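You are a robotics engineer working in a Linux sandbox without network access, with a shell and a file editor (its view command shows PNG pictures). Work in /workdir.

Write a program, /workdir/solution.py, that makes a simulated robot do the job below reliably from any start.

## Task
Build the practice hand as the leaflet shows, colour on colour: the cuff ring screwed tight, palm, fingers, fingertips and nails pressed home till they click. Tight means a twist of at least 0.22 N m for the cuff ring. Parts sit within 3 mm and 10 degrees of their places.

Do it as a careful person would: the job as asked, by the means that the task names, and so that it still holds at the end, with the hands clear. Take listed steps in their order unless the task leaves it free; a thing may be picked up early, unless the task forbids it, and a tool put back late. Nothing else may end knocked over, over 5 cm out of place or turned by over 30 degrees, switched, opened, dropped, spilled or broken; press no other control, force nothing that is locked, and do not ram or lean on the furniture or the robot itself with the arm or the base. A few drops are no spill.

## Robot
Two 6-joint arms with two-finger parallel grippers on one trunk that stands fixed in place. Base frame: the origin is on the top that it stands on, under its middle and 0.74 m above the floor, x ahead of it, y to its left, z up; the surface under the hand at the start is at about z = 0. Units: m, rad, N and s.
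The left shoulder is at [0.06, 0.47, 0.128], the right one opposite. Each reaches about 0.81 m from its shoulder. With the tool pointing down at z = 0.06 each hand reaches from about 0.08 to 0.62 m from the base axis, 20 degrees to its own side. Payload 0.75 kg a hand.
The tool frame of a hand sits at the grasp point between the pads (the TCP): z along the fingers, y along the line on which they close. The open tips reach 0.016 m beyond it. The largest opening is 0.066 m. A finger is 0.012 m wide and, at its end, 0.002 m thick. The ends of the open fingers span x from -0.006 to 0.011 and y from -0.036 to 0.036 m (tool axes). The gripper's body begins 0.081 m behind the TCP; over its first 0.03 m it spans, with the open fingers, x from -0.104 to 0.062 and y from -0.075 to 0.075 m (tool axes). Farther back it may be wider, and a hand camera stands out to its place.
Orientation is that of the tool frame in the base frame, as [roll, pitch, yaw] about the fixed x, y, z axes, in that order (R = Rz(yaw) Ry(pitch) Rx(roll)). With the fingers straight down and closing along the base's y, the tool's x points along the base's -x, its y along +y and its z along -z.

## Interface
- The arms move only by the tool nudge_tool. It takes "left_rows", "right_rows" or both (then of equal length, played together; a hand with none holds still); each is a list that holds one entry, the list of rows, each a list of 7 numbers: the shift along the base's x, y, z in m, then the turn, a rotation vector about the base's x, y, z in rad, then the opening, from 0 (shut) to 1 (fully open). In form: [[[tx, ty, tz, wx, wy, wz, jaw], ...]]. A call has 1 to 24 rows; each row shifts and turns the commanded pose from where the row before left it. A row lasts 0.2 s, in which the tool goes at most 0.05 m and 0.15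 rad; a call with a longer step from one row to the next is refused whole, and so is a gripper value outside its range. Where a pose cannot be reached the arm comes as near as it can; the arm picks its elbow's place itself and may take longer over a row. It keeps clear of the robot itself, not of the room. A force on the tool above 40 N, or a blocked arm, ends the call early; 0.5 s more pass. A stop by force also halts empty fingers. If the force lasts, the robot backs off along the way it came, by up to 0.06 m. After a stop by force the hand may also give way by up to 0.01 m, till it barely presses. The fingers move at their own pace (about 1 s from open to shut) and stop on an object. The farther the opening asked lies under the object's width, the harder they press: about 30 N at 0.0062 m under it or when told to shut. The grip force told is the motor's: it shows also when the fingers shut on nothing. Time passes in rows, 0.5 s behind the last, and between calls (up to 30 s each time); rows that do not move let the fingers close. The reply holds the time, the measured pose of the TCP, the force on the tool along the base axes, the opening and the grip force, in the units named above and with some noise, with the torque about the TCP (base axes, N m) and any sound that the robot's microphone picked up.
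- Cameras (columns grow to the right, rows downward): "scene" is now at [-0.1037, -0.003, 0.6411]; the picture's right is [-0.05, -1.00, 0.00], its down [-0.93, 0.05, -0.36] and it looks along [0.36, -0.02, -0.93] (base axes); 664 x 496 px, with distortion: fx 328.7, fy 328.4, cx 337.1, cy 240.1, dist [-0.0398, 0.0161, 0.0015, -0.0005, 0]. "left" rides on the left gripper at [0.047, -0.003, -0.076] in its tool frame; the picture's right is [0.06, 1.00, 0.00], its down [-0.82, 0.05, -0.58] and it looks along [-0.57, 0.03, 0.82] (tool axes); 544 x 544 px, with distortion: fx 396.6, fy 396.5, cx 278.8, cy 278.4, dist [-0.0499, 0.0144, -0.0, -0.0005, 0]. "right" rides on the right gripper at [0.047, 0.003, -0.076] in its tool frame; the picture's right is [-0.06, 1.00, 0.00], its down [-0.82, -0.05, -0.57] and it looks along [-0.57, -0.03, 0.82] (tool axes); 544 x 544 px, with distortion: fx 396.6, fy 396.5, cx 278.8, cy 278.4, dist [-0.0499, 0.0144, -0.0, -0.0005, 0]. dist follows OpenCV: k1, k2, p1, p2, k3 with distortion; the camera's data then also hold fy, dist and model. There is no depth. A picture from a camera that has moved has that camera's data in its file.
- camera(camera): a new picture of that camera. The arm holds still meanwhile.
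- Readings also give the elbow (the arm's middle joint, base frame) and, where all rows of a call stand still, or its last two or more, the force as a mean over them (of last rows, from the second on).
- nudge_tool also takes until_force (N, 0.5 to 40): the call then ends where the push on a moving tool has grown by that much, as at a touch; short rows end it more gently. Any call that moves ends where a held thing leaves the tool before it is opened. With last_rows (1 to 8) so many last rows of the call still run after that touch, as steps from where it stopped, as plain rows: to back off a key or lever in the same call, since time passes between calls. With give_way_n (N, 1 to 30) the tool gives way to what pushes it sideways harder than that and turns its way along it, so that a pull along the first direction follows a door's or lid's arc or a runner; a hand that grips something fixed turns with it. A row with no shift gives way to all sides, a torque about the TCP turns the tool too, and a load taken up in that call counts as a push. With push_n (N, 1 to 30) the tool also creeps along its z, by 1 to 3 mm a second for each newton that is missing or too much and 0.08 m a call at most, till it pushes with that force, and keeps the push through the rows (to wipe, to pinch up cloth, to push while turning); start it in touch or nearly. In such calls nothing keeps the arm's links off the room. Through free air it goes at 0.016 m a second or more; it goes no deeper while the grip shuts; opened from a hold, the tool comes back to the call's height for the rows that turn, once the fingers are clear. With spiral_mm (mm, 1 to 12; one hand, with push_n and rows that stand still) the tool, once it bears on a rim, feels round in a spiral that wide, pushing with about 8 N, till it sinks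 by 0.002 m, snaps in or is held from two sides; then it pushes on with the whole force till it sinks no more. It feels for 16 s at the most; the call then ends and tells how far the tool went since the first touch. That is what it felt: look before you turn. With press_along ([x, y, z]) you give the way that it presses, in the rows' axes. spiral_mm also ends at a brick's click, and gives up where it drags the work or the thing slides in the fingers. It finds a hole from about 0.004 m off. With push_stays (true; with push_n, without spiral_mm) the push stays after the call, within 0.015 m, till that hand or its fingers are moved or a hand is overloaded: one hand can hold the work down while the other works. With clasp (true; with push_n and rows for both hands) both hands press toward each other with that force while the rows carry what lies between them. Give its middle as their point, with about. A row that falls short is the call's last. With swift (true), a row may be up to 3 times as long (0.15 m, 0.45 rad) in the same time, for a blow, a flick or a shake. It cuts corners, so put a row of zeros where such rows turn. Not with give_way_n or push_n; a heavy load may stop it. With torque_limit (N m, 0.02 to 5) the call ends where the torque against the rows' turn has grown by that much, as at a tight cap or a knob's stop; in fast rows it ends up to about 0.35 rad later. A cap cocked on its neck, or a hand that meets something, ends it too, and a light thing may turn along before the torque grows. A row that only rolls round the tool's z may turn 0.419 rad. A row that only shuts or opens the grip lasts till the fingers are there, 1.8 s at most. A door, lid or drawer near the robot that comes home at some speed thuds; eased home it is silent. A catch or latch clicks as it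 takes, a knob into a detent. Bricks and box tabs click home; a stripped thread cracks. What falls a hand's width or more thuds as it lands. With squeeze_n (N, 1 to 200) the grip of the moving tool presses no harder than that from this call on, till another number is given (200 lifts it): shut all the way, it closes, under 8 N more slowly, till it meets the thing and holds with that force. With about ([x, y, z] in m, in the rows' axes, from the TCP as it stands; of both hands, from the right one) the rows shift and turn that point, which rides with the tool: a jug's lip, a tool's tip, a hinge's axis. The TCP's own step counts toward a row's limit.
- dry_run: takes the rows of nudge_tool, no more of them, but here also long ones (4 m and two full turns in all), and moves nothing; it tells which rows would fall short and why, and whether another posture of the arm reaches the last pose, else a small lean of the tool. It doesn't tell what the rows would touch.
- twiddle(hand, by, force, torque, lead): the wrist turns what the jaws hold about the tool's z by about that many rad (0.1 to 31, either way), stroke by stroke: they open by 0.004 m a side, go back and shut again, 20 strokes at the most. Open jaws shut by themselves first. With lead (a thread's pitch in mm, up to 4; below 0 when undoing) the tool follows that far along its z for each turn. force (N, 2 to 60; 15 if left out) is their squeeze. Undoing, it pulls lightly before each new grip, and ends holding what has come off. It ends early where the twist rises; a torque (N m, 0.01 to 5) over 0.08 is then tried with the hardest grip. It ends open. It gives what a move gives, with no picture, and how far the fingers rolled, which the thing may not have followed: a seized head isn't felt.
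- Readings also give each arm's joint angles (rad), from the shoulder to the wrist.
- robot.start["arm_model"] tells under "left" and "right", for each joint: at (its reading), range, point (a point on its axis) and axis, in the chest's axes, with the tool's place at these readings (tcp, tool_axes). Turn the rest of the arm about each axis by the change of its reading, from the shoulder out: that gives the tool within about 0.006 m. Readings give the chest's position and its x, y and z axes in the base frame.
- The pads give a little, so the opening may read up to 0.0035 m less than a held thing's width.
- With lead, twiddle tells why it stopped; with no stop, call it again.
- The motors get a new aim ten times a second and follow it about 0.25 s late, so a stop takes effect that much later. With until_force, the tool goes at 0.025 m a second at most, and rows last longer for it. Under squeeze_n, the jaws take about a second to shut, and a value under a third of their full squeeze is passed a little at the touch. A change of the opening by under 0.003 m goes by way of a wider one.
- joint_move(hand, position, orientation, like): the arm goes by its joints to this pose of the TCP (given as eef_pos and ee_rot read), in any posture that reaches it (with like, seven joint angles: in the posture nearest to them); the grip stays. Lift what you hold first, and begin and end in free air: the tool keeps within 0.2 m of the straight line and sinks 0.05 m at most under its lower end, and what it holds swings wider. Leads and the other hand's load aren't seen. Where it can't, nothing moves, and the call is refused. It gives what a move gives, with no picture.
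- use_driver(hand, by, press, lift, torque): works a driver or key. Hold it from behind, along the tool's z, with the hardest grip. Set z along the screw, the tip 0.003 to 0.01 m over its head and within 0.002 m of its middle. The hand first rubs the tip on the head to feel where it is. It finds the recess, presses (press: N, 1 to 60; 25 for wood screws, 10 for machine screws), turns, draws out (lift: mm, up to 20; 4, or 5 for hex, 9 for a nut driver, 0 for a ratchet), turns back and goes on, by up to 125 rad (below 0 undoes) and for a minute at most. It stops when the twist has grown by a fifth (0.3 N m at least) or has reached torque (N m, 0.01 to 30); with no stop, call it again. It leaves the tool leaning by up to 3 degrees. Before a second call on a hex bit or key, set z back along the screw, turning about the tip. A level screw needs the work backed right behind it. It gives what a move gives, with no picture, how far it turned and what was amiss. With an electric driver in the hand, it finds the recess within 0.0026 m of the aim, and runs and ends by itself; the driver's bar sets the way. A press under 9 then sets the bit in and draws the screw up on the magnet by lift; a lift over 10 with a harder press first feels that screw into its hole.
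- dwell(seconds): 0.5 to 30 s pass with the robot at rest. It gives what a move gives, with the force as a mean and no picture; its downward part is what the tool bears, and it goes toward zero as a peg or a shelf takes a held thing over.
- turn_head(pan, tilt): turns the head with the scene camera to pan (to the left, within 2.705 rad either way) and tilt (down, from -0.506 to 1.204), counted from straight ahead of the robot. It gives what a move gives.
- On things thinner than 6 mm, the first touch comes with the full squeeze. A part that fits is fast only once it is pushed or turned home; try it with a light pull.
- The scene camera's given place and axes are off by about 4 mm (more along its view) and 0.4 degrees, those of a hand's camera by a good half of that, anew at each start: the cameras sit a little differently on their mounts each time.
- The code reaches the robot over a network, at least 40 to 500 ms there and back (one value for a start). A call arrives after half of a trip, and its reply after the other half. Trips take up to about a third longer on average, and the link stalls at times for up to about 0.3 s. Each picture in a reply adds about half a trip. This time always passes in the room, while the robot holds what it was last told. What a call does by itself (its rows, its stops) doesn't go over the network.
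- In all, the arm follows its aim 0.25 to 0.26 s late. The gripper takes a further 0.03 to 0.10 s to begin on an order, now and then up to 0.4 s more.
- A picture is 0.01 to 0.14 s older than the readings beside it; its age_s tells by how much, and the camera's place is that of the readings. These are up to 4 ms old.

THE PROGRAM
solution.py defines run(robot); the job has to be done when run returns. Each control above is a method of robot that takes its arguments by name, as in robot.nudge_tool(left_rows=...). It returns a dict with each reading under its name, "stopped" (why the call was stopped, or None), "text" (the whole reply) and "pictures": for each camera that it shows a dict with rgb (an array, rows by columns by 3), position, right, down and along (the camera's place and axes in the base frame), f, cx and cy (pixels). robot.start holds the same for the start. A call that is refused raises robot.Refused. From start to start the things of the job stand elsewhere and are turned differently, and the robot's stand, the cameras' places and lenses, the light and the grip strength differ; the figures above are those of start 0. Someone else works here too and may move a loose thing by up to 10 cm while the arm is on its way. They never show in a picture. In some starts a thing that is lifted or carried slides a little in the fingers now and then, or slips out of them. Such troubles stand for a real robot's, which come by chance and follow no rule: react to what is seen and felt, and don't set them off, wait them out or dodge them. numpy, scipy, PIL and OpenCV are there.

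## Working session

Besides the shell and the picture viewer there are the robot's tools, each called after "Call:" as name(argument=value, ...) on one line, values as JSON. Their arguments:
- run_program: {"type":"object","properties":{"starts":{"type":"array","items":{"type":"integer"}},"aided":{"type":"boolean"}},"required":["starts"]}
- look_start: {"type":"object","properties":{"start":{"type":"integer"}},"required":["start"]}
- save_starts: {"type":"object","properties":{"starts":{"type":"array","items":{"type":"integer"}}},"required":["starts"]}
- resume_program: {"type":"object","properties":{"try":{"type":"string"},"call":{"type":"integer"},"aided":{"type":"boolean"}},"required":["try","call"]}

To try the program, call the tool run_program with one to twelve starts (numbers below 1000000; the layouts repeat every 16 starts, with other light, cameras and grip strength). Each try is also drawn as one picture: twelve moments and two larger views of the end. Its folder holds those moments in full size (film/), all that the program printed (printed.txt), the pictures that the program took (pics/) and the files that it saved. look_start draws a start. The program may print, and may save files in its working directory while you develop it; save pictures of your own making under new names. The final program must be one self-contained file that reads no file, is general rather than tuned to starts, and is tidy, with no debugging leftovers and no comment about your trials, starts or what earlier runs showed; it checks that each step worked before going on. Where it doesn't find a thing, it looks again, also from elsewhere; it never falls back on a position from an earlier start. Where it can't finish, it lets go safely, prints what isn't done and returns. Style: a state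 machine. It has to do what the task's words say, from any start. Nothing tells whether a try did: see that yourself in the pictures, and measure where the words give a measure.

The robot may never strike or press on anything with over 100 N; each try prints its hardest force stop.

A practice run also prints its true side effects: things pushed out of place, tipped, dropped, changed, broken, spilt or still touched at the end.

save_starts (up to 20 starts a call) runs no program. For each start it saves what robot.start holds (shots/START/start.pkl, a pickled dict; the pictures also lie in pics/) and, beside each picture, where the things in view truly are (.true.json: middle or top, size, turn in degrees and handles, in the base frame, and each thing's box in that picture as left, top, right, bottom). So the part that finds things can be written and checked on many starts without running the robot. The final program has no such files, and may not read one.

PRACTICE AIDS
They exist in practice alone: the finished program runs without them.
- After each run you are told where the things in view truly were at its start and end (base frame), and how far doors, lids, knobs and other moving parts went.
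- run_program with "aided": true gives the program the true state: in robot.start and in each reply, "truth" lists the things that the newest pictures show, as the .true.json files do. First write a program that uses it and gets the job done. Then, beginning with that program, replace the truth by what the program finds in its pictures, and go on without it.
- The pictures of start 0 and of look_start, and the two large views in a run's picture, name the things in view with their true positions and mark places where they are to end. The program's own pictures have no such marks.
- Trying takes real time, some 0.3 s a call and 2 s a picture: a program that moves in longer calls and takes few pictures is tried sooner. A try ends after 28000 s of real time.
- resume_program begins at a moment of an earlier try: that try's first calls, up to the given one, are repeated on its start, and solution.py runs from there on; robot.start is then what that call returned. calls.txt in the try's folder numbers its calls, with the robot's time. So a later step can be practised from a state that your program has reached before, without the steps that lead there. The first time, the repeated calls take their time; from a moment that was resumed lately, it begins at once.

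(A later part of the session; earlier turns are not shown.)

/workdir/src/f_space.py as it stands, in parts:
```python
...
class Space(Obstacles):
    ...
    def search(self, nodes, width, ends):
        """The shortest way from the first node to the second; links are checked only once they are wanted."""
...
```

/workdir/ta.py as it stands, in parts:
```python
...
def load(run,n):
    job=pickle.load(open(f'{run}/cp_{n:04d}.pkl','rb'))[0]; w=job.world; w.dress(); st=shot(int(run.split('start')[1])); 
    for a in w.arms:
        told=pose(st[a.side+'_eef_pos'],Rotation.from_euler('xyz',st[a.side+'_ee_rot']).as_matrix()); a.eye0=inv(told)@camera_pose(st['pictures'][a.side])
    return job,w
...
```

Call:
run_program(starts=[1008,1013,1015,1017], aided=false)

```text
start 1008: the program ran to its end; ended at 1141 s after 705 calls; force stops 0; side effects: none; picture: runs/045_start1008/film.png
truly, at the start (base frame, m): practice hand base middle [0.161, -0.006, 0.019], turned 76.0 degrees; wrist piece middle [0.105, 0.125, 0.025], turned 120.0 degrees; cuff ring middle [0.31, -0.044, 0.008], turned 93.0 degrees; palm piece middle [0.065, -0.289, 0.055], turned -166.0 degrees; red-banded finger middle [0.054, 0.218, 0.019], turned 170.0 degrees; red-banded fingertip middle [0.148, 0.193, 0.018], turned -58.0 degrees; red nail tip middle [0.229, -0.234, 0.03], turned -88.0 degrees; yellow-banded finger middle [0.263, 0.134, 0.035], turned 67.0 degrees; yellow-banded fingertip middle [0.199, 0.234, 0.03], turned -155.0 degrees; yellow nail tip middle [0.232, -0.33, 0.03], turned -88.0 degrees; green-banded finger middle [0.35, 0.019, 0.027], turned 103.0 degrees; green-banded fingertip middle [0.348, 0.207, 0.022], turned 138.0 degrees; green nail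 tip middle [0.228, -0.186, 0.03], turned -88.0 degrees; blue-banded finger middle [0.374, 0.389, 0.026], turned 104.0 degrees; blue-banded fingertip middle [0.351, 0.058, 0.021], turned 96.0 degrees; blue nail tip middle [0.226, -0.138, 0.03], turned -88.0 degrees
truly, at the end (base frame, m): practice hand base middle [0.161, -0.003, 0.019], turned 15.0 degrees; wrist piece middle [0.161, -0.003, 0.05], turned 14.0 degrees; cuff ring middle [0.161, -0.003, 0.026], turned -179.0 degrees; palm piece middle [0.146, -0.006, 0.117], turned 15.0 degrees; red-banded finger middle [0.095, -0.02, 0.131], turned 15.0 degrees; red-banded fingertip middle [0.093, -0.021, 0.159], turned 17.0 degrees; red nail tip middle [0.095, -0.027, 0.173], turned 19.0 degrees; yellow-banded finger middle [0.126, -0.012, 0.183], turned 15.0 degrees; yellow-banded fingertip middle [0.124, -0.013, 0.219], turned 15.0 degrees; yellow nail tip middle [0.126, -0.018, 0.235], turned 16.0 degrees; green-banded finger middle [0.151, -0.006, 0.189], turned 14.0 degrees; green-banded fingertip middle [0.15, -0.006, 0.229], turned 14.0 degrees; green nail tip middle [0.151, -0.012, 0.246], turned 14.0 degrees; blue-banded finger middle [0.175, 0.001, 0.184], turned 15.0 degrees; blue-banded fingertip middle [0.176, 0.001, 0.221], turned 14.0 degrees; blue nail tip middle [0.178, -0.004, 0.237], turned 15.0 degrees
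The hand is built.

start 1013: the program ran to its end; ended at 1104 s after 751 calls; force stops 0; side effects: none; picture: runs/045_start1013/film.png
truly, at the start (base frame, m): practice hand base middle [0.136, 0.022, 0.019], turned 178.0 degrees; wrist piece middle [0.053, -0.121, 0.025], turned 52.0 degrees; cuff ring middle [0.026, -0.284, 0.008], turned -57.0 degrees; palm piece middle [0.336, -0.271, 0.055], turned -82.0 degrees; red-banded finger middle [0.108, 0.216, 0.019], turned -59.0 degrees; red-banded fingertip middle [0.286, -0.074, 0.018], turned -18.0 degrees; red nail tip middle [0.187, -0.235, 0.03], turned -90.0 degrees; yellow-banded finger middle [0.382, 0.058, 0.025], turned 143.0 degrees; yellow-banded fingertip middle [0.376, 0.213, 0.02], turned 166.0 degrees; yellow nail tip middle [0.187, -0.331, 0.03], turned -90.0 degrees; green-banded finger middle [0.179, 0.418, 0.027], turned -124.0 degrees; green-banded fingertip middle [0.257, 0.198, 0.032], turned -41.0 degrees; green nail tip middle [0.187, -0.187, 0.03], turned -90.0 degrees; blue-banded finger middle [0.127, -0.08, 0.026], turned -23.0 degrees; blue-banded fingertip middle [0.193, 0.151, 0.03], turned 141.0 degrees; blue nail tip middle [0.187, -0.139, 0.03], turned -90.0 degrees
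truly, at the end (base frame, m): practice hand base middle [0.189, 0.007, 0.019], turned 27.0 degrees; wrist piece middle [0.189, 0.007, 0.05], turned 27.0 degrees; cuff ring middle [0.189, 0.007, 0.026], turned 118.0 degrees; palm piece middle [0.175, 0.001, 0.117], turned 27.0 degrees; red-banded finger middle [0.128, -0.024, 0.131], turned 26.0 degrees; red-banded fingertip middle [0.126, -0.025, 0.159], turned 27.0 degrees; red nail tip middle [0.129, -0.031, 0.172], turned 28.0 degrees; yellow-banded finger middle [0.157, -0.009, 0.183], turned 27.0 degrees; yellow-banded fingertip middle [0.155, -0.01, 0.219], turned 27.0 degrees; yellow nail tip middle [0.158, -0.015, 0.235], turned 27.0 degrees; green-banded finger middle [0.18, 0.002, 0.189], turned 27.0 degrees; green-banded fingertip middle [0.179, 0.002, 0.229], turned 26.0 degrees; green nail tip middle [0.181, -0.004, 0.246], turned 26.0 degrees; blue-banded finger middle [0.202, 0.013, 0.184], turned 27.0 degrees; blue-banded fingertip middle [0.203, 0.014, 0.221], turned 27.0 degrees; blue nail tip middle [0.205, 0.008, 0.237], turned 27.0 degrees
the base: the base is not where it was
The hand is built.

start 1015: the program ran to its end; ended at 1177 s after 771 calls; force stops 0; side effects: none; picture: runs/045_start1015/film.png
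truly, at the start (base frame, m): practice hand base middle [0.17, 0.015, 0.019], turned -103.0 degrees; wrist piece middle [0.089, 0.23, 0.025], turned -47.0 degrees; cuff ring middle [0.077, -0.324, 0.008], turned -176.0 degrees; palm piece middle [0.384, -0.288, 0.065], turned -103.0 degrees; red-banded finger middle [0.386, 0.089, 0.019], turned -110.0 degrees; red-banded fingertip middle [0.402, 0.192, 0.018], turned -19.0 degrees; red nail tip middle [0.301, -0.268, 0.03], turned -80.0 degrees; yellow-banded finger middle [0.088, 0.15, 0.025], turned 56.0 degrees; yellow-banded fingertip middle [0.031, -0.069, 0.02], turned 37.0 degrees; yellow nail tip middle [0.319, -0.362, 0.03], turned -80.0 degrees; green-banded finger middle [0.057, 0.335, 0.027], turned 59.0 degrees; green-banded fingertip middle [0.33, 0.106, 0.022], turned 163.0 degrees; green nail tip middle [0.293, -0.221, 0.03], turned -80.0 degrees; blue-banded finger middle [0.283, -0.02, 0.026], turned -26.0 degrees; blue-banded fingertip middle [0.37, -0.039, 0.021], turned 165.0 degrees; blue nail tip middle [0.285, -0.173, 0.03], turned -80.0 degrees
truly, at the end (base frame, m): practice hand base middle [0.168, 0.014, 0.019], turned 29.0 degrees; wrist piece middle [0.169, 0.015, 0.05], turned 29.0 degrees; cuff ring middle [0.168, 0.014, 0.026], turned -36.0 degrees; palm piece middle [0.154, 0.008, 0.117], turned 29.0 degrees; red-banded finger middle [0.109, -0.018, 0.131], turned 28.0 degrees; red-banded fingertip middle [0.106, -0.02, 0.159], turned 30.0 degrees; red nail tip middle [0.11, -0.025, 0.173], turned 30.0 degrees; yellow-banded finger middle [0.137, -0.003, 0.183], turned 29.0 degrees; yellow-banded fingertip middle [0.135, -0.004, 0.219], turned 28.0 degrees; yellow nail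 tip middle [0.138, -0.009, 0.236], turned 28.0 degrees; green-banded finger middle [0.159, 0.009, 0.189], turned 29.0 degrees; green-banded fingertip middle [0.158, 0.009, 0.229], turned 29.0 degrees; green nail tip middle [0.162, 0.004, 0.246], turned 29.0 degrees; blue-banded finger middle [0.181, 0.021, 0.184], turned 29.0 degrees; blue-banded fingertip middle [0.182, 0.022, 0.221], turned 28.0 degrees; blue nail tip middle [0.184, 0.017, 0.237], turned 28.0 degrees
the blue nail: the blue nail is not where it was
The hand is built.

start 1017: the program ran to its end; ended at 1146 s after 710 calls; force stops 0; side effects: none; picture: runs/045_start1017/film.png
truly, at the start (base frame, m): practice hand base middle [0.195, -0.003, 0.019], turned 180.0 degrees; wrist piece middle [0.34, -0.045, 0.025], turned -81.0 degrees; cuff ring middle [0.091, -0.22, 0.008], turned -178.0 degrees; palm piece middle [0.322, -0.241, 0.055], turned 39.0 degrees; red-banded finger middle [0.358, 0.075, 0.019], turned 80.0 degrees; red-banded fingertip middle [0.437, 0.331, 0.018], turned -159.0 degrees; red nail tip middle [0.203, -0.23, 0.03], turned -81.0 degrees; yellow-banded finger middle [0.325, 0.234, 0.025], turned -90.0 degrees; yellow-banded fingertip middle [0.335, 0.392, 0.02], turned -135.0 degrees; yellow nail tip middle [0.217, -0.325, 0.03], turned -81.0 degrees; green-banded finger middle [0.003, 0.111, 0.027], turned -86.0 degrees; green-banded fingertip middle [0.153, 0.129, 0.022], turned -80.0 degrees; green nail tip middle [0.196, -0.182, 0.03], turned -81.0 degrees; blue-banded finger middle [0.127, 0.288, 0.026], turned 88.0 degrees; blue-banded fingertip middle [0.215, 0.357, 0.03], turned 145.0 degrees; blue nail tip middle [0.189, -0.135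, 0.03], turned -81.0 degrees
truly, at the end (base frame, m): practice hand base middle [0.195, -0.004, 0.019], turned 12.0 degrees; wrist piece middle [0.195, -0.003, 0.05], turned 12.0 degrees; cuff ring middle [0.195, -0.004, 0.026], turned -172.0 degrees; palm piece middle [0.18, -0.005, 0.117], turned 12.0 degrees; red-banded finger middle [0.129, -0.017, 0.131], turned 12.0 degrees; red-banded fingertip middle [0.126, -0.018, 0.159], turned 12.0 degrees; red nail tip middle [0.127, -0.024, 0.173], turned 12.0 degrees; yellow-banded finger middle [0.16, -0.011, 0.183], turned 12.0 degrees; yellow-banded fingertip middle [0.158, -0.011, 0.219], turned 13.0 degrees; yellow nail tip middle [0.159, -0.017, 0.235], turned 13.0 degrees; green-banded finger middle [0.185, -0.006, 0.189], turned 5.0 degrees; green-banded fingertip middle [0.184, -0.006, 0.229], turned 6.0 degrees; green nail tip middle [0.185, -0.012, 0.247], turned 6.0 degrees; blue-banded finger middle [0.209, -0.001, 0.184], turned 12.0 degrees; blue-banded fingertip middle [0.211, 0.0, 0.221], turned 13.0 degrees; blue nail tip middle [0.212, -0.006, 0.237], turned 13.0 degrees
The hand is built.
```

View /workdir/runs/045_start1017/film.png

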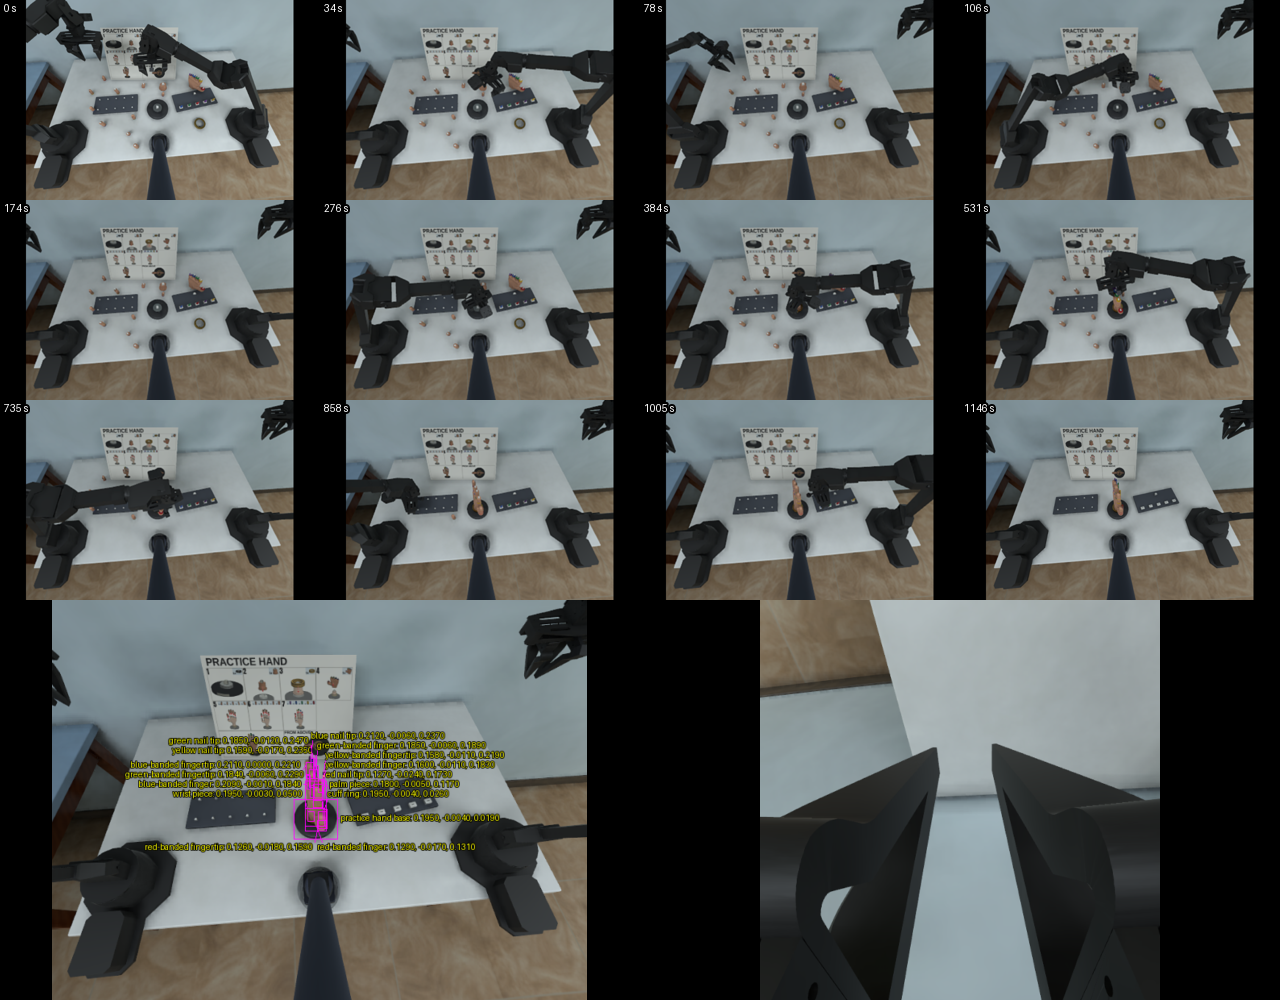

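```bash
cd /workdir; ls runs/045_start1017 runs/045_start1017/film
```

```text
runs/045_start1017:
calls.txt
film
film.png
pics
printed.txt
solution.py

runs/045_start1017/film:
00_0s.png
01_34s.png
02_78s.png
03_106s.png
04_174s.png
05_276s.png
06_384s.png
07_531s.png
08_735s.png
09_858s.png
10_1005s.png
11_1146s.png
```

```bash
cd /workdir; cat > tt.py <<'E'
"""tt.py RUNGLOB: true seating errors logged at let_go"""
import glob,re,sys,numpy as np
R={}
for g in sys.argv[1:]:
  for f in sorted(glob.glob(f'/workdir/runs/{g}/log.txt')):
    last={}
    for l in open(f):
        m=re.search(r'TRUE (.*?) \[(.*?)\] tilt (\S+)',l)
        if m: last[m[1]]=[float(x) for x in m[2].split(',')]+[float(m[3])]
    for n,v in last.items():
        if np.abs(v[:3]).max()<8: R.setdefault(n.split()[-1],[]).append((f.split('/')[-2],n,v))
for k,L in R.items():
    V=np.array([x[2] for x in L]); print(k,len(L),'rms',np.sqrt((V**2).mean(0)).round(1),'max',np.abs(V).max(0))
    if k!='ring': print('   ',[(a,n,v[3]) for a,n,v in L if abs(v[3])>3 or np.abs(v[:3]).max()>2])
E
python3 tt.py '04[0-3]*' '03[6-9]*'; cat runs/045_start1017/printed.txt; sed -n 1,12p runs/045_start1017/calls.txt | cut -c1-200
```

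```text
wrist 28 rms [0.4 0.5 0.  0.6 0. ] max [1. 1. 0. 1. 0.]
    []
ring 27 rms [ 0.4  0.3  4.  84.9  0. ] max [  1.   1.   4. 171.   0.]
palm 16 rms [0.9 1.3 0.  0.7 0. ] max [1. 2. 0. 1. 0.]
    []
finger 63 rms [1.1 0.6 0.  0.8 0. ] max [2. 1. 0. 2. 0.]
    []
tip 63 rms [1.  0.6 1.  1.4 0. ] max [2. 1. 1. 5. 0.]
    [('040_start16', 'green tip', -4.0), ('040_start29', 'green tip', -5.0)]
nail 56 rms [1.1 0.7 0.8 1.8 1.2] max [2. 2. 1. 5. 2.]
    [('040_start16', 'green nail', -5.0), ('040_start21', 'yellow nail', 4.0), ('043_start24', 'red nail', 4.0)]
The hand is built.
1 0.2 s camera
2 2.7 s joint_move
3 2.9 s camera
4 5.3 s joint_move
5 7.5 s nudge_tool
6 12.1 s nudge_tool
7 12.3 s camera
8 23.3 s nudge_tool
9 23.5 s camera
10 29.2 s nudge_tool
11 34.3 s nudge_tool
12 34.5 s camera
```

```bash
cd /workdir && cat src/h_find.py
```

```text
# ---------------------------------------------------------------- finding things

# The leaflet's dark prints: middle and half sizes (mm, from the middle of its lower edge), and darkness.
PRINTS = [(107, 46, 34, 34, 1.0), (-154, 217, 46, 21, 0.9), (-102, 50, 14, 30, 0.6), (-101, 19, 17, 8, 1.0),
          (-88, 287, 115, 10, 0.55), (50, 198, 38, 13, 0.5), (50, 231, 19, 11, 0.6), (-52, 193, 28, 9, 0.45),
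          (-52, 226, 11, 14, 0.5), (152, 234, 14, 14, 0.5), (154, 195, 17, 8, 0.45)]


def find_leaflet(view):
    """The leaflet's pose, and how well its prints match there."""
    wide, high, lean = DIM["leaflet"]
    pitch = 8
    x, z = np.meshgrid(np.arange(-26, 27) * pitch, np.arange(pitch, high, pitch))
    dark = sum(d * ramp(1 - np.hypot((x - x0) / a, (z - z0) / b), pitch / b) for x0, z0, a, b, d in PRINTS)
    pattern = cv2.GaussianBlur(-dark.astype(np.float32), (0, 0), 0.8)
    K = np.array([[view.f[0], 0, view.centre[0]], [0, view.f[1], view.centre[1]], [0, 0, 1]])
    grey = view.rgb.mean(-1) + 20
    grey = grey / cv2.morphologyEx(grey, cv2.MORPH_CLOSE, np.ones((41, 41), np.uint8))
    grey = cv2.undistort(cv2.GaussianBlur(grey - 1, (0, 0), 2), K, view.dist)

    def match(facing, distance):
        T = pose(-distance * level(facing), rot_z(facing + np.pi / 2) @ rot_x(-lean * DEG))
        strip = (inv(view.T) @ T)[:3][:, (0, 2, 3)] @ np.array([[pitch, 0, -100 * pitch], [0, pitch, pitch], [0, 0, 1000]])
        seen = cv2.warpPerspective(grey, K @ strip, (201, len(z)), flags=cv2.INTER_LINEAR | cv2.WARP_INVERSE_MAP)
        scores = cv2.matchTemplate(seen, pattern, cv2.TM_CCOEFF_NORMED)[0]
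        return float(scores.max()), facing, distance, T @ pose([(scores.argmax() - 74) * pitch * MM, 0, 0])

    best = max((match(a, d) for a in np.arange(0, 360, 4) * DEG for d in np.arange(0.0, 0.7, 0.012)), key=lambda m: m[0])
    best = max((match(best[1] + a, best[2] + d) for a in np.arange(-4, 5) * DEG for d in np.arange(-6, 7) * 0.003),
               key=lambda m: m[0])
    return best[3], best[0]


CELL = 0.002
GROUND = np.stack(np.meshgrid(np.arange(-0.12, 0.62, CELL), np.arange(-0.62, 0.62, CELL), indexing="ij"), -1)


def from_above(view, image, z):
    points = np.concatenate([GROUND, np.full(GROUND.shape[:2] + (1,), z)], -1)
    uv = view.project(points.reshape(-1, 3)).reshape(GROUND.shape).astype(np.float32)
    return cv2.remap(image.astype(np.float32), uv, None, cv2.INTER_LINEAR)


def find_slabs(view, world):
    """The poses of the base and of the two boards: dark shapes on the pale table, clear of the robot's feet."""
    dark = 2 * from_above(view, view.mask(DARK), 0.011) - 1
    for T, _, radius in furniture(world)[2:]:
        dark[norm(GROUND - T[:2, 3]) < 0.88 * radius] = -0.2
    patch = np.stack(np.meshgrid(*[np.arange(-78, 79) * CELL] * 2, indexing="ij"), -1)
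    found = []
    for half, radius in [(np.array(DIM["board"][:2]) * MM / 2, 0)] * 2 + [(np.zeros(2), DIM["base"][0] * MM)]:
        def gap_to(points, turn):
            return outside(*np.moveaxis(np.abs(points @ rot_z(turn)[:2, :2]) - half, -1, 0)) - radius

        best = (-9,)
        for turn in np.arange(0, 180, 180 if radius else 4) * DEG:
            d = gap_to(patch, turn)
            inside, around = (d < 0) & (d > -0.03), (d > 0.002) & (d < 0.014)
            pattern = (inside / inside.sum() - around / around.sum()).astype(np.float32)
            scores = cv2.filter2D(dark, -1, pattern, borderType=cv2.BORDER_CONSTANT) / 2
            at = np.unravel_index(scores.argmax(), scores.shape)
            best = max(best, (scores[at], turn, at))
        score, turn, at = best
        dark[gap_to(GROUND - GROUND[at], turn) < 0.002] = -1
        found.append((pose([*GROUND[at], 0], rot_z(turn)), score))
    return found


def tell_boards(view, poses):
    """The poses of the nail board and the finger board; the first is the one that has a side without pegs."""
    specks = cv2.morphologyEx(view.rgb.min(-1), cv2.MORPH_TOPHAT, np.ones((11, 11), np.uint8))
    specks = cv2.dilate(specks, np.ones((5, 5), np.uint8))
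    pitch, row = DIM["finger board"]
    pegs = np.array([(k * pitch, row, 14) for k in range(-2, 3)]) * MM

    def dotted(T):
        u, v = np.clip(view.project(carry(T, pegs)), 0, view.size - 1).round().astype(int).T
        return np.median(specks[v, u])

    options = [(a @ pose(turn=rot_z(turn)), b) for a, b in (poses, poses[::-1]) for turn in (0, np.pi)]
    return min(options, key=lambda option: dotted(option[0]))


Blob = namedtuple("Blob", "pixels size length point")


def painted(view, things):
    """Where these things cover the picture."""
    return Drawing(view, things).ranks > 0 if things else np.zeros(view.size[::-1], bool)


def find_blobs(view, known):
    """Colourful patches on the table that no known thing explains: with their sizes in metres."""
    _, strength, light = traits(view.rgb)
    thin = cv2.morphologyEx(light, cv2.MORPH_BLACKHAT, np.ones((9, 9), np.uint8)) > 0.25
    mask = (view.mask(SKIN) > 0.5) | (strength > np.where(thin, 0.16, 0.28)) & (light > 0.06)
    explained = cv2.dilate(painted(view, known).astype(np.uint8), np.ones((5, 5), np.uint8))
    mask = cv2.morphologyEx((mask & (explained == 0)).astype(np.uint8), cv2.MORPH_OPEN, np.ones((2, 2), np.uint8))
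    count, labels, stats, middles = cv2.connectedComponentsWithStats(mask)
    blobs = []
    for k in np.nonzero(stats[1:, 4] >= 12)[0] + 1:
        point = view.on_plane(middles[k], 0.02)[0]
        grain = carry(inv(view.T), point)[2] / view.f[0]
        size = np.sqrt(stats[k, 4]) * grain
        if 0.008 < size < 0.12 and -0.1 < point[0] < 0.58 and abs(point[1]) < 0.52:
            blob = (labels == k).astype(np.uint8)
            around = cv2.dilate(blob, np.ones((13, 13), np.uint8)) > cv2.dilate(blob, np.ones((5, 5), np.uint8))
            if np.percentile(strength[around], 65) < 0.55 * np.median(strength[blob > 0]):
                pixels = np.argwhere(blob)[:, ::-1].astype(np.int32)
                blobs.append(Blob(pixels, size, 2 * cv2.minEnclosingCircle(pixels)[1] * grain, point))
    return blobs


Guess = namedtuple("Guess", "score name T evidence")
SPINS = np.arange(8) * 45 * DEG
SMALLEST = dict(wrist=0.027, ring=0.009, palm=0.045, finger=0.012, tip=0.012, nail=0.008)    # of a part's blob


@lru_cache(None)
def rests_of(name):
    """The turns in which a part can rest, by kind of rest; those of one kind look nearly alike."""
    shape, kind = shape_of(name), kind_of(name)
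    facets = ConvexHull(shape.points).equations

    def lying(side):
        way = level(side)
        reach = -(facets[:, :3] @ shape.middle + facets[:, 3]) / np.maximum(facets[:, :3] @ way, 1e-6)
        up = -facets[reach.argmin(), :3]
        across = np.cross(up, UP) / norm(np.cross(up, UP))
        return np.array([np.cross(across, up), across, up])

    headings = rot_z(np.arange(0, 360, 15) * DEG)
    if kind == "ring":
        return [[np.eye(3)]]
    if kind == "base":
        return [list(rot_z(SPINS))]
    if kind in ("palm", "nail"):
        flat = [[turn @ lying(side)] for side in (-np.pi / 2, np.pi / 2) for turn in headings]
        return flat + [[turn] for turn in headings if kind == "palm"]
    rolls = [lying(side) for side in SPINS]
    return [list(rot_z(SPINS))] + [[turn @ roll for roll in rolls] for turn in headings]


def ground_under(world, point):
    """The height of the board, of the base's plate or of the table."""
    for name in ("nail board", "finger board", "base"):
        if name in world.things:
            block = world[name].shape.blocks[0]
            x, y = np.abs(carry(inv(world[name].place), point)[:2]) - block[3:5] + block[6]
            if outside(x, y) < block[6]:
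                return 2 * block[5]
    return 0.0


def resting(world, view, shape, turn, pixel):
    """The pose in which a part so turned rests with its middle behind this pixel."""
    high = -((shape.points - shape.middle) @ turn[2]).min()
    ground = ground_under(world, view.on_plane(pixel, high + DIM["board"][2] * MM)[0])
    return pose(view.on_plane(pixel, high + ground)[0] - turn @ shape.middle, turn)


def overlap(view, bodies, body):
    """How well the body's colours cover the same in the picture, and stop at its outline."""
    drawing = Drawing(view, bodies)
    owner, stuff = drawing.body[drawing.ranks], drawing.stuff[drawing.ranks]
    own = owner == bodies.index(body)
    near = (cv2.dilate(own.astype(np.uint8), np.ones((25, 25), np.uint8)) > 0) & (own | (stuff != SKIN)) & (stuff != JAW)
    shares = []
    for kinds in ((SKIN,), (RED, YELLOW, GREEN, BLUE, PURPLE), (GOLD,)):
        drawn = {kind: (own & (stuff == kind))[near] for kind in kinds}
        pairs = [(is_kind, view.mask(kind)[near]) for kind, is_kind in drawn.items() if is_kind.any()]
        if pairs:
            shares.append(sum(seen[is_kind].sum() for is_kind, seen in pairs)
                          / sum(np.maximum(is_kind, seen).sum() for is_kind, seen in pairs))
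    return np.mean(shares) if shares else 0.0


def try_poses(view, around, name, poses, shape=None):
    """Fits a part to the picture from each of these poses."""
    guesses = []
    for T in poses:
        upright = tilt_of(T) < 0.2
        thing = Body(shape or shape_of(name), T)
        spread = [0.008, 0.008, 0.0015] + ([1 * DEG, 1 * DEG, 20 * DEG] if upright else [12 * DEG] * 3)
        fit(view, around + [thing], [view.carrier, thing], covariance([1e-6] * 6 + spread), (9, 6, 4, 3, 2, 2))
        score = thing.match * (thing.seen > 15)
        guesses.append(Guess(score + 0.3 * overlap(view, around + [thing], thing), name, thing.T,
                             (thing.match - 0.35) * thing.seen))
    return guesses


def recognise(world, view, around, blob, names):
    """Which of the named parts the blob is and how it rests, or None."""
    pixel, rough = blob.pixels.mean(0), []
    area = np.zeros(view.size[::-1], np.uint8)
    area[tuple(blob.pixels.T[::-1])] = 1
    area = cv2.dilate(area, np.ones((7, 7), np.uint8)) > 0
    for name in names:
        shape, (colour, _, kind) = shape_of(name), name.rpartition(" ")
        length = (shape.high - shape.low).max()
        mark = PAINT[colour] if colour else GOLD if kind == "ring" else SKIN
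        if blob.size < SMALLEST[kind] or blob.size > 1.7 * length or view.mask(mark)[area].sum() < 8:
            continue
        reach = int(25 + 0.5 * abs(length - blob.length) * np.sqrt(len(blob.pixels)) / blob.size)
        for turns in rests_of(name):
            thing = Body(shape, resting(world, view, shape, turns[0], pixel))
            shift, score = slide(view, around + [thing], [thing], min(reach, 100))
            rough.append((score, name, [resting(world, view, shape, turn, pixel + shift) for turn in turns]))
    rough.sort(key=lambda entry: -entry[0])
    tried = [entry for k, entry in enumerate(rough) if k < 3 or k < 60 and len(entry[2]) > 1 and tilt_of(entry[2][0]) < 0.2]
    guesses = [guess for score, name, poses in tried if score > 0.5 * rough[0][0]
               for guess in try_poses(view, around, name, poses)]
    return max(guesses, key=lambda guess: guess.score, default=None)


def respin(world, view, thing, spins=SPINS):
    """The thing's pose if the picture shows it turned about its own axis, else None."""
    middle = pose(thing.shape.middle * (1, 1, 0))
    poses = thing.place @ middle @ pose(turn=rot_z(spins)) @ inv(middle)
    guesses = try_poses(view, world.backdrop(view, [thing]), thing.name, poses, thing.shape)
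    as_thought = [guess.evidence for guess in guesses if norm(gap(guess.T, thing.place)[3:]) < 12 * DEG]
    best = max(guesses, key=lambda guess: guess.evidence)
    return best.T if best.evidence > max(as_thought + [10]) + 3 else None


def recheck(world, view, thing, spread):
    """Looks at a loose part whose spin may be mistaken. Whether it shows, and whether the spin was right."""
    shows, turned = world.look(view, [thing]), None
    if thing.kind in ("base", "wrist", "finger", "tip") and world.riders(thing) == [thing] and thing.on is None:
        turned = respin(world, view, thing)
    if turned is None or norm(carry(turned, thing.shape.middle) - thing.middle) > 0.01:
        return shows, True
    spin = heading((inv(thing.place) @ turned)[:3, 0])
    middle = pose(thing.shape.middle * (1, 1, 0))
    world.put(thing.name, thing.T @ middle @ pose(turn=rot_z(spin)) @ inv(middle), spread)
    return world.look(view, [thing]), False


# Spreads of a held part's pose, along and about the tool's axes.
GRIPPED = np.array([0.0006, 0.001, 0.0006, 2 * DEG, 2 * DEG, 2 * DEG])
PINCHED = np.array([0.0006, 0.0015, 0.0008, 3 * DEG, 2 * DEG, 4 * DEG])      # a nail, which the jaws may turn a little
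CREPT = np.array([0.0005, 0.0001, 0.0005, 0.3 * DEG, 1.2 * DEG, 0.5 * DEG])
OFFERED = np.array([0.001] * 3 + [0.5 * DEG, 2 * DEG, 0.5 * DEG])      # as the other hand sees it
SLID = np.array([0.003, 0.0006, 0.003, 5 * DEG, 7 * DEG, 7 * DEG])
PADS = np.array([PAD_MIDDLE, 0.0, 0.009])


def about_pads(T, spread):
    lever = np.eye(6)
    lever[:3, 3:] = np.cross(np.eye(3), T[:3, 3] - PADS).T
    return lever @ covariance(spread) @ lever.T


def slid_pose(world, view, thing):
    """The pose of a held part if it clearly sits otherwise in the jaws than thought, else None.
    A nail has too few clear edges to tell that, so there its colours must bear it out."""
    around, axis, across = world.backdrop(view, [thing]), thing.T[:3, 2], np.array([0.0, 1.0, 0.0])
    nail = thing.kind == "nail"

    def tried(drop, turn, spread, reaches):
        body = Body(thing.shape, pose(PADS - drop * axis, rot(turn * DEG)) @ pose(-PADS) @ thing.T, thing.on)
        loose, prior = [thing.on, body], block_diag(1e-12 * np.eye(6), about_pads(body.T, spread))
        starts = [thing.on.T, body.T]
        line_up(view, around + [body], loose, prior, [body])
        fit(view, around + [body], loose, prior, reaches, starts)
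        spin = abs(gap(body.T, thing.T)[3:] @ axis) / DEG
        return body.match * (body.seen > 8) + (overlap(view, around + [body], body) if nail else -0.005 * spin), body.T

    as_thought, near = tried(0, np.zeros(3), CREPT + (PINCHED if nail else GRIPPED / 2), (8, 6, 4, 3, 2, 2))
    if as_thought < (1.0 if nail else 0.5) or norm((carry(near @ inv(thing.T), PADS) - PADS)[::2]) < 0.0013:
        near = None
    if as_thought > (1.15 if nail else 0.76):
        return near
    if nail:
        starts = [(drop * MM, angle * across) for drop in (0, 4, 8) for angle in (0, -12, 12, -28, 28)]
    else:
        starts = [(0, way * turn) for way in (-1, 1) for turn in (9 * np.cross(axis, across), 12 * axis)]
        starts += [(0, way * angle * across) for way in (-1, 1) for angle in (10, 20, 35, 50)[:2 if as_thought > 0.5 else 4]]
        starts += [(drop * np.ptp(thing.shape.points[:, 2]), np.zeros(3)) for drop in (0, 0.16)]
    score, T = max((tried(*start, SLID * (0.55 if nail else 1), (14, 9, 6, 4, 3, 2, 2)[nail:]) for start in starts),
                   key=lambda entry: entry[0])
    return T if score > (max(as_thought + 0.35, 1.0) if nail else max(as_thought + 0.04, thing.least_match)) else near
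```

```bash
cd /workdir && cat src/b_shape.py; python3 -c "
import json
for k,v in json.load(open('dim.json')).items(): print(k,v)"
```

```text
# ---------------------------------------------------------------- shapes of the parts (mm)
# A part's frame: origin under its socket, z up, the thumb toward -x, the nails toward -y.

ANY, SKIN, WHITE, DARK, METAL, HOLE, RED, YELLOW, GREEN, BLUE, PURPLE, GOLD, JAW = range(13)
COLOURS = ("red", "yellow", "green", "blue", "purple")
PAINT = dict(zip(COLOURS, (RED, YELLOW, GREEN, BLUE, PURPLE)))


class Shape:
    """A stack of convex slabs and flat faces. Pieces of one surface have no edge between them.
    For keeping clear of it there are coarser blocks: middle, half sizes and the corners' radius."""

    def __init__(self):
        self.chunks, self.pieces, self.blocks, self.count, self.surfaces = [], [], [], 0, 0

    def block(self, rings, rounded):
        first = 0
        for k in range(1, len(rings)):
            if k == len(rings) - 1 or abs(rings[k][0, 2] - rings[first][0, 2]) >= 14:
                points = np.concatenate(rings[first:k + 1]) * MM
                half = np.ptp(points, axis=0) / 2
                self.blocks.append(np.r_[points.min(0) + half, half, half[:2].min() * rounded])
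                first = k

    def surface(self):
        self.surfaces += 1
        return self.surfaces

    def add(self, points, stuff, surface=None, normal=(0, 0, 0), height=None, trust=1.0, ahead=0.0):
        points = np.asarray(points, float) * MM
        height = points[:, 2].mean() if height is None else height * MM
        self.chunks.append(points)
        self.pieces.append((self.count, self.count + len(points), stuff,
                            surface or self.surface(), height, trust, ahead * MM, *normal))
        self.count += len(points)

    def loft(self, rings, stuff, cap=None, trust=1.0):
        surface = self.surface()
        self.block(rings, 1)
        for low, high in zip(rings, rings[1:]):
            self.add(np.r_[low, high], stuff, surface, trust=trust)
        if cap is not None:
            self.add(rings[-1], cap, normal=UP, trust=trust)

    def prism(self, rings, stuff, trust=1.0):
        """A loft of few corners (counterclockwise), with an edge round every face."""
        self.block(rings, 0)
        for low, high in zip(rings, rings[1:]):
            for a in range(len(low)):
                quad = np.array([low[a - 1], low[a], high[a], high[a - 1]])
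                self.add(quad, stuff, normal=np.cross(quad[1] - quad[0], quad[3] - quad[0]),
                         height=rings[-1][0, 2], trust=trust)
        self.add(rings[-1], stuff, normal=UP, trust=trust)

    def peg(self, x, y, z, size):
        wide, narrow, deep, high, bevel = size
        self.prism([key(x, y, z, wide, narrow, deep), key(x, y, z + high - bevel, wide, narrow, deep),
                    key(x, y, z + high, wide - 2.4 * bevel, narrow - 1.6 * bevel, deep - 2 * bevel)], WHITE)

    def socket(self, rim, stuff, size):
        self.add(rim, stuff, normal=-UP)
        self.add(key(0, 0, -0.02, size[0] + 2, size[1] + 1.6, size[2] + 1.6), ANY, normal=-UP, trust=0.5)

    def done(self):
        self.points = np.concatenate(self.chunks)
        table = np.array(self.pieces, float)
        self.start, self.end, self.stuff, self.surface_of = table[:, :4].T.astype(int)
        (self.height, self.trust, self.ahead), self.normal = table[:, 4:7].T, table[:, 7:]
        self.low, self.high = self.points.min(0), self.points.max(0)
        self.middle = (self.low + self.high) / 2
        self.blocks = np.array(self.blocks)
        return self


def oval(z, rx, ry=None, x=0.0, y=0.0, corners=40):
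    a = np.arange(corners) * 2 * np.pi / corners
    swell = 1 + (np.pi / corners) ** 2 / 3
    ry = rx if ry is None else ry
    return np.c_[x + swell * rx * np.cos(a), y + swell * ry * np.sin(a), np.full(corners, z)]


def key(x, y, z, wide, narrow, deep):
    return np.array([[x - wide / 2, y - deep / 2, z], [x + wide / 2, y - deep / 2, z],
                     [x + narrow / 2, y + deep / 2, z], [x - narrow / 2, y + deep / 2, z]])


def box(x, y, z, wide, deep):
    return key(x, y, z, wide, wide, deep)


def base_shape(covered):
    radius, high, boss, top = DIM["base"]
    s = Shape()
    s.loft([oval(0, radius, corners=90), oval(high, radius, corners=90)], DARK, DARK)
    s.loft([oval(high, boss), oval(top, boss)], ANY, trust=0.1)
    s.add(oval(top, boss, corners=60), METAL, normal=UP)
    if "wrist" not in covered:
        s.peg(0, 0, top, DIM["base peg"])
    return s.done()


def wrist_shape(covered):
    flange, thick, rx0, ry0, rx1, ry1, rx2, ry2, top = DIM["wrist"]
    s = Shape()
    s.loft([oval(0, flange), oval(thick, flange)], SKIN, SKIN)
    s.socket(oval(0, flange), SKIN, DIM["base peg"])
    at = np.linspace(0, 1, 7)
    rx, ry = (np.polyval(np.polyfit([0, 0.5, 1], r, 2), at) for r in ((rx0, rx1, rx2), (ry0, ry1, ry2)))
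    s.loft([oval(thick + (top - thick) * t, a, b) for t, a, b in zip(at, rx, ry)], SKIN, SKIN)
    if not covered:
        s.peg(0, 0, top, DIM["wrist peg"])
    return s.done()


def ring_shape(covered):
    grip, grip_high, outer, inner, high = DIM["ring"]
    s = Shape()
    s.loft([oval(0, grip, corners=60), oval(grip_high, grip, corners=60),
            oval(high, outer, corners=60)], GOLD, GOLD)
    s.add(oval(high + 0.02, inner, corners=60), ANY, normal=UP)
    return s.done()


def palm_shape(covered):
    s = Shape()
    for limb in ("palm body", "palm thumb"):
        rings = [oval(z, (x1 - x0) / 2, ry, (x0 + x1) / 2) for z, x0, x1, ry in DIM[limb]]
        s.loft(rings, SKIN, trust=0.08)
        if limb == "palm body":
            s.socket(rings[0], SKIN, DIM["wrist peg"])
    for colour in COLOURS:
        x, z, radius = DIM[colour + " stub"]
        band = z - DIM["band"][0]
        s.loft([oval(band - d, radius, x=x) for d in (8, 4, 0)], SKIN, trust=0.1)
        s.loft([oval(band, radius, x=x), oval(z, radius, x=x)], PAINT[colour], PAINT[colour])
        if colour + " finger" not in covered:
            s.peg(x, 0, z, DIM["peg"])
    return s.done()


def finger_shape(colour, covered):
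    foot, head, bend, top = DIM[colour + " finger"]
    band = DIM["band"][1]
    s = Shape()
    s.loft([oval(0, foot), oval(band, foot)], PAINT[colour])
    s.socket(oval(0, foot), PAINT[colour], DIM["peg"])
    rings = [oval(band, foot)]
    for t, wide, share, deep in DIM["finger profile"]:
        radius = foot + (head - foot) * t
        rings.append(oval(band + (top - band) * t, radius * wide, radius * deep, bend * share))
    s.loft(rings + [oval(top, head, x=bend)], SKIN, SKIN)
    if not covered:
        s.peg(bend, 0, top, DIM["peg"])
    return s.done()


def tip_shape(colour, covered):
    foot, radius, shelf, top, cut, slot = DIM[colour + " tip"]
    band = DIM["band"][1]
    dome, belly, slot_wide, slot_deep = DIM["tip"]
    s = Shape()
    s.loft([oval(0, foot), oval(band, foot)], PAINT[colour])
    s.socket(oval(0, foot), PAINT[colour], DIM["peg"])
    rings = [oval(band + (shelf - band) * t, foot + (radius - foot) * t + belly * 4 * t * (1 - t))
             for t in np.linspace(0, 1, 6)]
    surface, flat = s.surface(), s.surface()
    s.block([rings[0], rings[-1]], 1)
    for low, high in zip(rings, rings[1:]):
        s.add(np.r_[low, high], SKIN, surface)
    s.add(rings[-1], SKIN, normal=UP)
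    if not covered:
        s.add(box(0, -slot, shelf + 0.02, slot_wide, slot_deep), HOLE, normal=UP)
    neck = top - dome * radius
    steps = [(shelf, radius), ((shelf + neck) / 2, radius)]
    steps += [(neck + dome * radius * np.sin(a), radius * np.cos(a)) for a in np.arange(0, 85, 12) * DEG]
    rings = [np.maximum(oval(z, r), [-99, -cut, 0]) for z, r in steps]
    s.block(rings[:4], 0.8)
    s.block(rings[3:], 1)
    chords = [box(0, -cut, z, 2 * np.sqrt(max(r * r - cut * cut, 0)), 0) for z, r in steps]
    for k in range(len(steps) - 1):
        s.add(np.r_[rings[k], rings[k + 1], chords[k], chords[k + 1]], SKIN, surface)
        if k < 8:
            s.add(np.r_[chords[k], chords[k + 1]], SKIN, flat, normal=(0, -1, 0),
                  height=(steps[k][0] + steps[k + 1][0]) / 2 + 0.01)
    return s.done()


def nail_shape(colour, covered):
    """Its origin is the middle of the tab's root."""
    wide, front = DIM[colour + " nail"]
    back, curve = DIM["nail"]
    s = Shape()
    if not covered:
        tab_wide, deep, long, bevel = DIM["tab"]
        s.prism([box(0, 0, -long, tab_wide - 2 * bevel, deep - 0.6), box(0, 0, bevel - long, tab_wide, deep),
                 box(0, 0, 0, tab_wide, deep)], SKIN)

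    def arc(z, half, y):
        x = np.linspace(-1, 1, 9) * half
        return np.c_[x, y - front + x * x / (curve * wide), np.full(9, z)]

    arcs = [arc(z, share * wide / 2, y) for z, share, y in DIM["nail profile"]]
    shell, skin = s.surface(), s.surface()
    s.block([arcs[0], np.concatenate(arcs)], 0.5)
    for low, high in zip(arcs, arcs[1:]):
        s.add(np.r_[low, high, low + (0, 0.8, 0), high + (0, 0.8, 0)], PAINT[colour], shell)
    backing = np.concatenate([box(0, back - 0.7, z, share * wide, 1.4) for z, share in DIM["backing"]])
    for side in (-1, 1):
        s.add(backing, SKIN, skin, normal=(0, side, 0), trust=0.7, ahead=8 * side)
    return s.done()


def board_shape(nails):
    long, wide, high = DIM["board"]
    s = Shape()
    s.prism([box(0, 0, z, long, wide - 2.7 * nails) for z in (0, high)], DARK, trust=0.25)
    if nails:
        pitch, row, top = DIM["nail board"]
        block_wide, block_deep, aside, slot_wide, slot_deep = DIM["nail block"]
        for k in range(-2, 3):
            s.prism([box(k * pitch, row + aside, z, block_wide, block_deep) for z in (high, top)], WHITE)
            s.add(box(k * pitch, row, top + 0.02, slot_wide, slot_deep), HOLE, normal=UP)
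        s.peg(*DIM["palm peg"][:2], high, DIM["palm peg"][2:])
    else:
        pitch, row = DIM["finger board"]
        for k in range(-2, 3):
            for y in (-row, row):
                s.peg(k * pitch, y, high, DIM["board peg"])
    return s.done()


def leaflet_shape():
    """It is painted behind everything else."""
    wide, high, _ = DIM["leaflet"]
    s = Shape()
    s.prism([box(0, 4, z, wide, 8) for z in (0, high)], WHITE, trust=0)
    s.done().ahead[:] = -2
    return s


def jaws_shape(width):
    """Both gripper fingers in the tool's frame."""
    s = Shape()
    for side in (-1, 1):
        rings = [np.array([[x, side * (width / MM / 2 + y), z] for x in (x0, x1) for y in (inner, outer)])
                 for z, x0, x1, inner, outer in DIM["jaw"]]
        s.loft(rings, JAW)
    return s.done()
base [59.8, 13, 24.6, 26]
base peg [16.8, 10.5, 12, 12, 1.5]
wrist [24.3, 4, 19.9, 18.5, 19.6, 16.4, 20, 15.8, 36]
wrist peg [16.8, 10.5, 12, 13, 1.5]
ring [28.8, 11, 28.4, 21.1, 15]
peg [8.4, 5.25, 6, 9, 1.2]
band [3, 4]
palm body [[0, -19.8, 22.1, 15.9], [12, -22.1, 23.3, 16.9], [20, -26.5, 28.5, 16.3], [32, -33.0, 34.8, 15.3], [50, -39.7, 42.5, 14.0], [70, -41.2, 46.4, 12.6], [82, -41.4, 47.6, 11.0]]
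palm thumb [[11.7, -26.1, -15.9, 1.2], [17, -50.4, -15.2, 7.8], [22, -65.6, -16.7, 10.2], [28, -73.2, -22.6, 12.6], [35, -76.2, -35.2, 12.7], [42, -76.2, -49.6, 9.7]]
red stub [-64.5, 50, 11.1]
yellow stub [-33, 96, 9.8]
green stub [-9, 100, 10.1]
blue stub [15, 96, 9.5]
purple stub [37.5, 88, 8.9]
finger profile [[0.1, 1.03, -0.0, 1.0], [0.2, 1.03, -0.01, 1.0], [0.3, 1.02, 0.03, 0.99], [0.4, 1.0, 0.12, 0.97], [0.45, 0.98, 0.25, 0.95], [0.5, 0.96, 0.38, 0.93], [0.6, 1.01, 0.58, 0.98], [0.7, 1.03, 0.79, 1.0], [0.8, 1.02, 0.95, 0.99], [0.9, 1.01, 1.0, 0.98]]
red finger [10.93, 10.31, -5, 28]
yellow finger [9.41, 8.92, -4, 40]
green finger [9.72, 9.23, -1, 45]
blue finger [9.16, 8.69, 2, 42]
purple finger [8.51, 8.13, 5, 31]
tip [0.92, 0.32, 7.16, 1.85]
red tip [10.3, 9.95, 21, 36, 3.1, 4.7]
yellow tip [8.94, 8.57, 25, 40, 2.6, 4.3]
green tip [9.17, 8.79, 28, 43, 2.8, 4.4]
blue tip [8.63, 8.29, 26, 41, 2.6, 4.4]
purple tip [8.07, 7.73, 21, 36, 2.4, 4.0]
nail [1.15, 0.98]
nail profile [[0.0, 0.64, 0.19], [2.0, 0.87, -0.12], [4.5, 1.02, -0.01], [9.0, 1.04, -0.06], [13.0, 1.01, -0.02], [17.0, 0.96, 0.01], [22.0, 0.87, 0.08], [26.0, 0.72, 0.11], [28.5, 0.43, 0.15], [29.01, 0.2, 0.27]]
red nail [16.62, 5.71]
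yellow nail [14.37, 4.73]
green nail [14.98, 5.08]
blue nail [13.99, 4.77]
purple nail [13.01, 4.36]
board [249.6, 109.2, 10]
nail board [48, -34, 17.7]
finger board [48, 32]
jaw [[15.6, -2.6, 7.3, 0, 1.8], [-10, -11.7, 12.5, 2.5, 12.8], [-50, -26.1, 21, 6.6, 29.6]]
board peg [7.3, 4.5, 5.1, 6.2, -0.1]
palm peg [8, 32.5, 16.8, 10.5, 11.5, 10.5, 1.8]
leaflet [424, 302, 30]
tab [6.5, 2.3, 6.5, 1.4]
backing [[0, 0.92], [7.7, 0.98], [12, 0.76]]
nail block [19.6, 13.6, -0.3, 7.4, 2.7]
```

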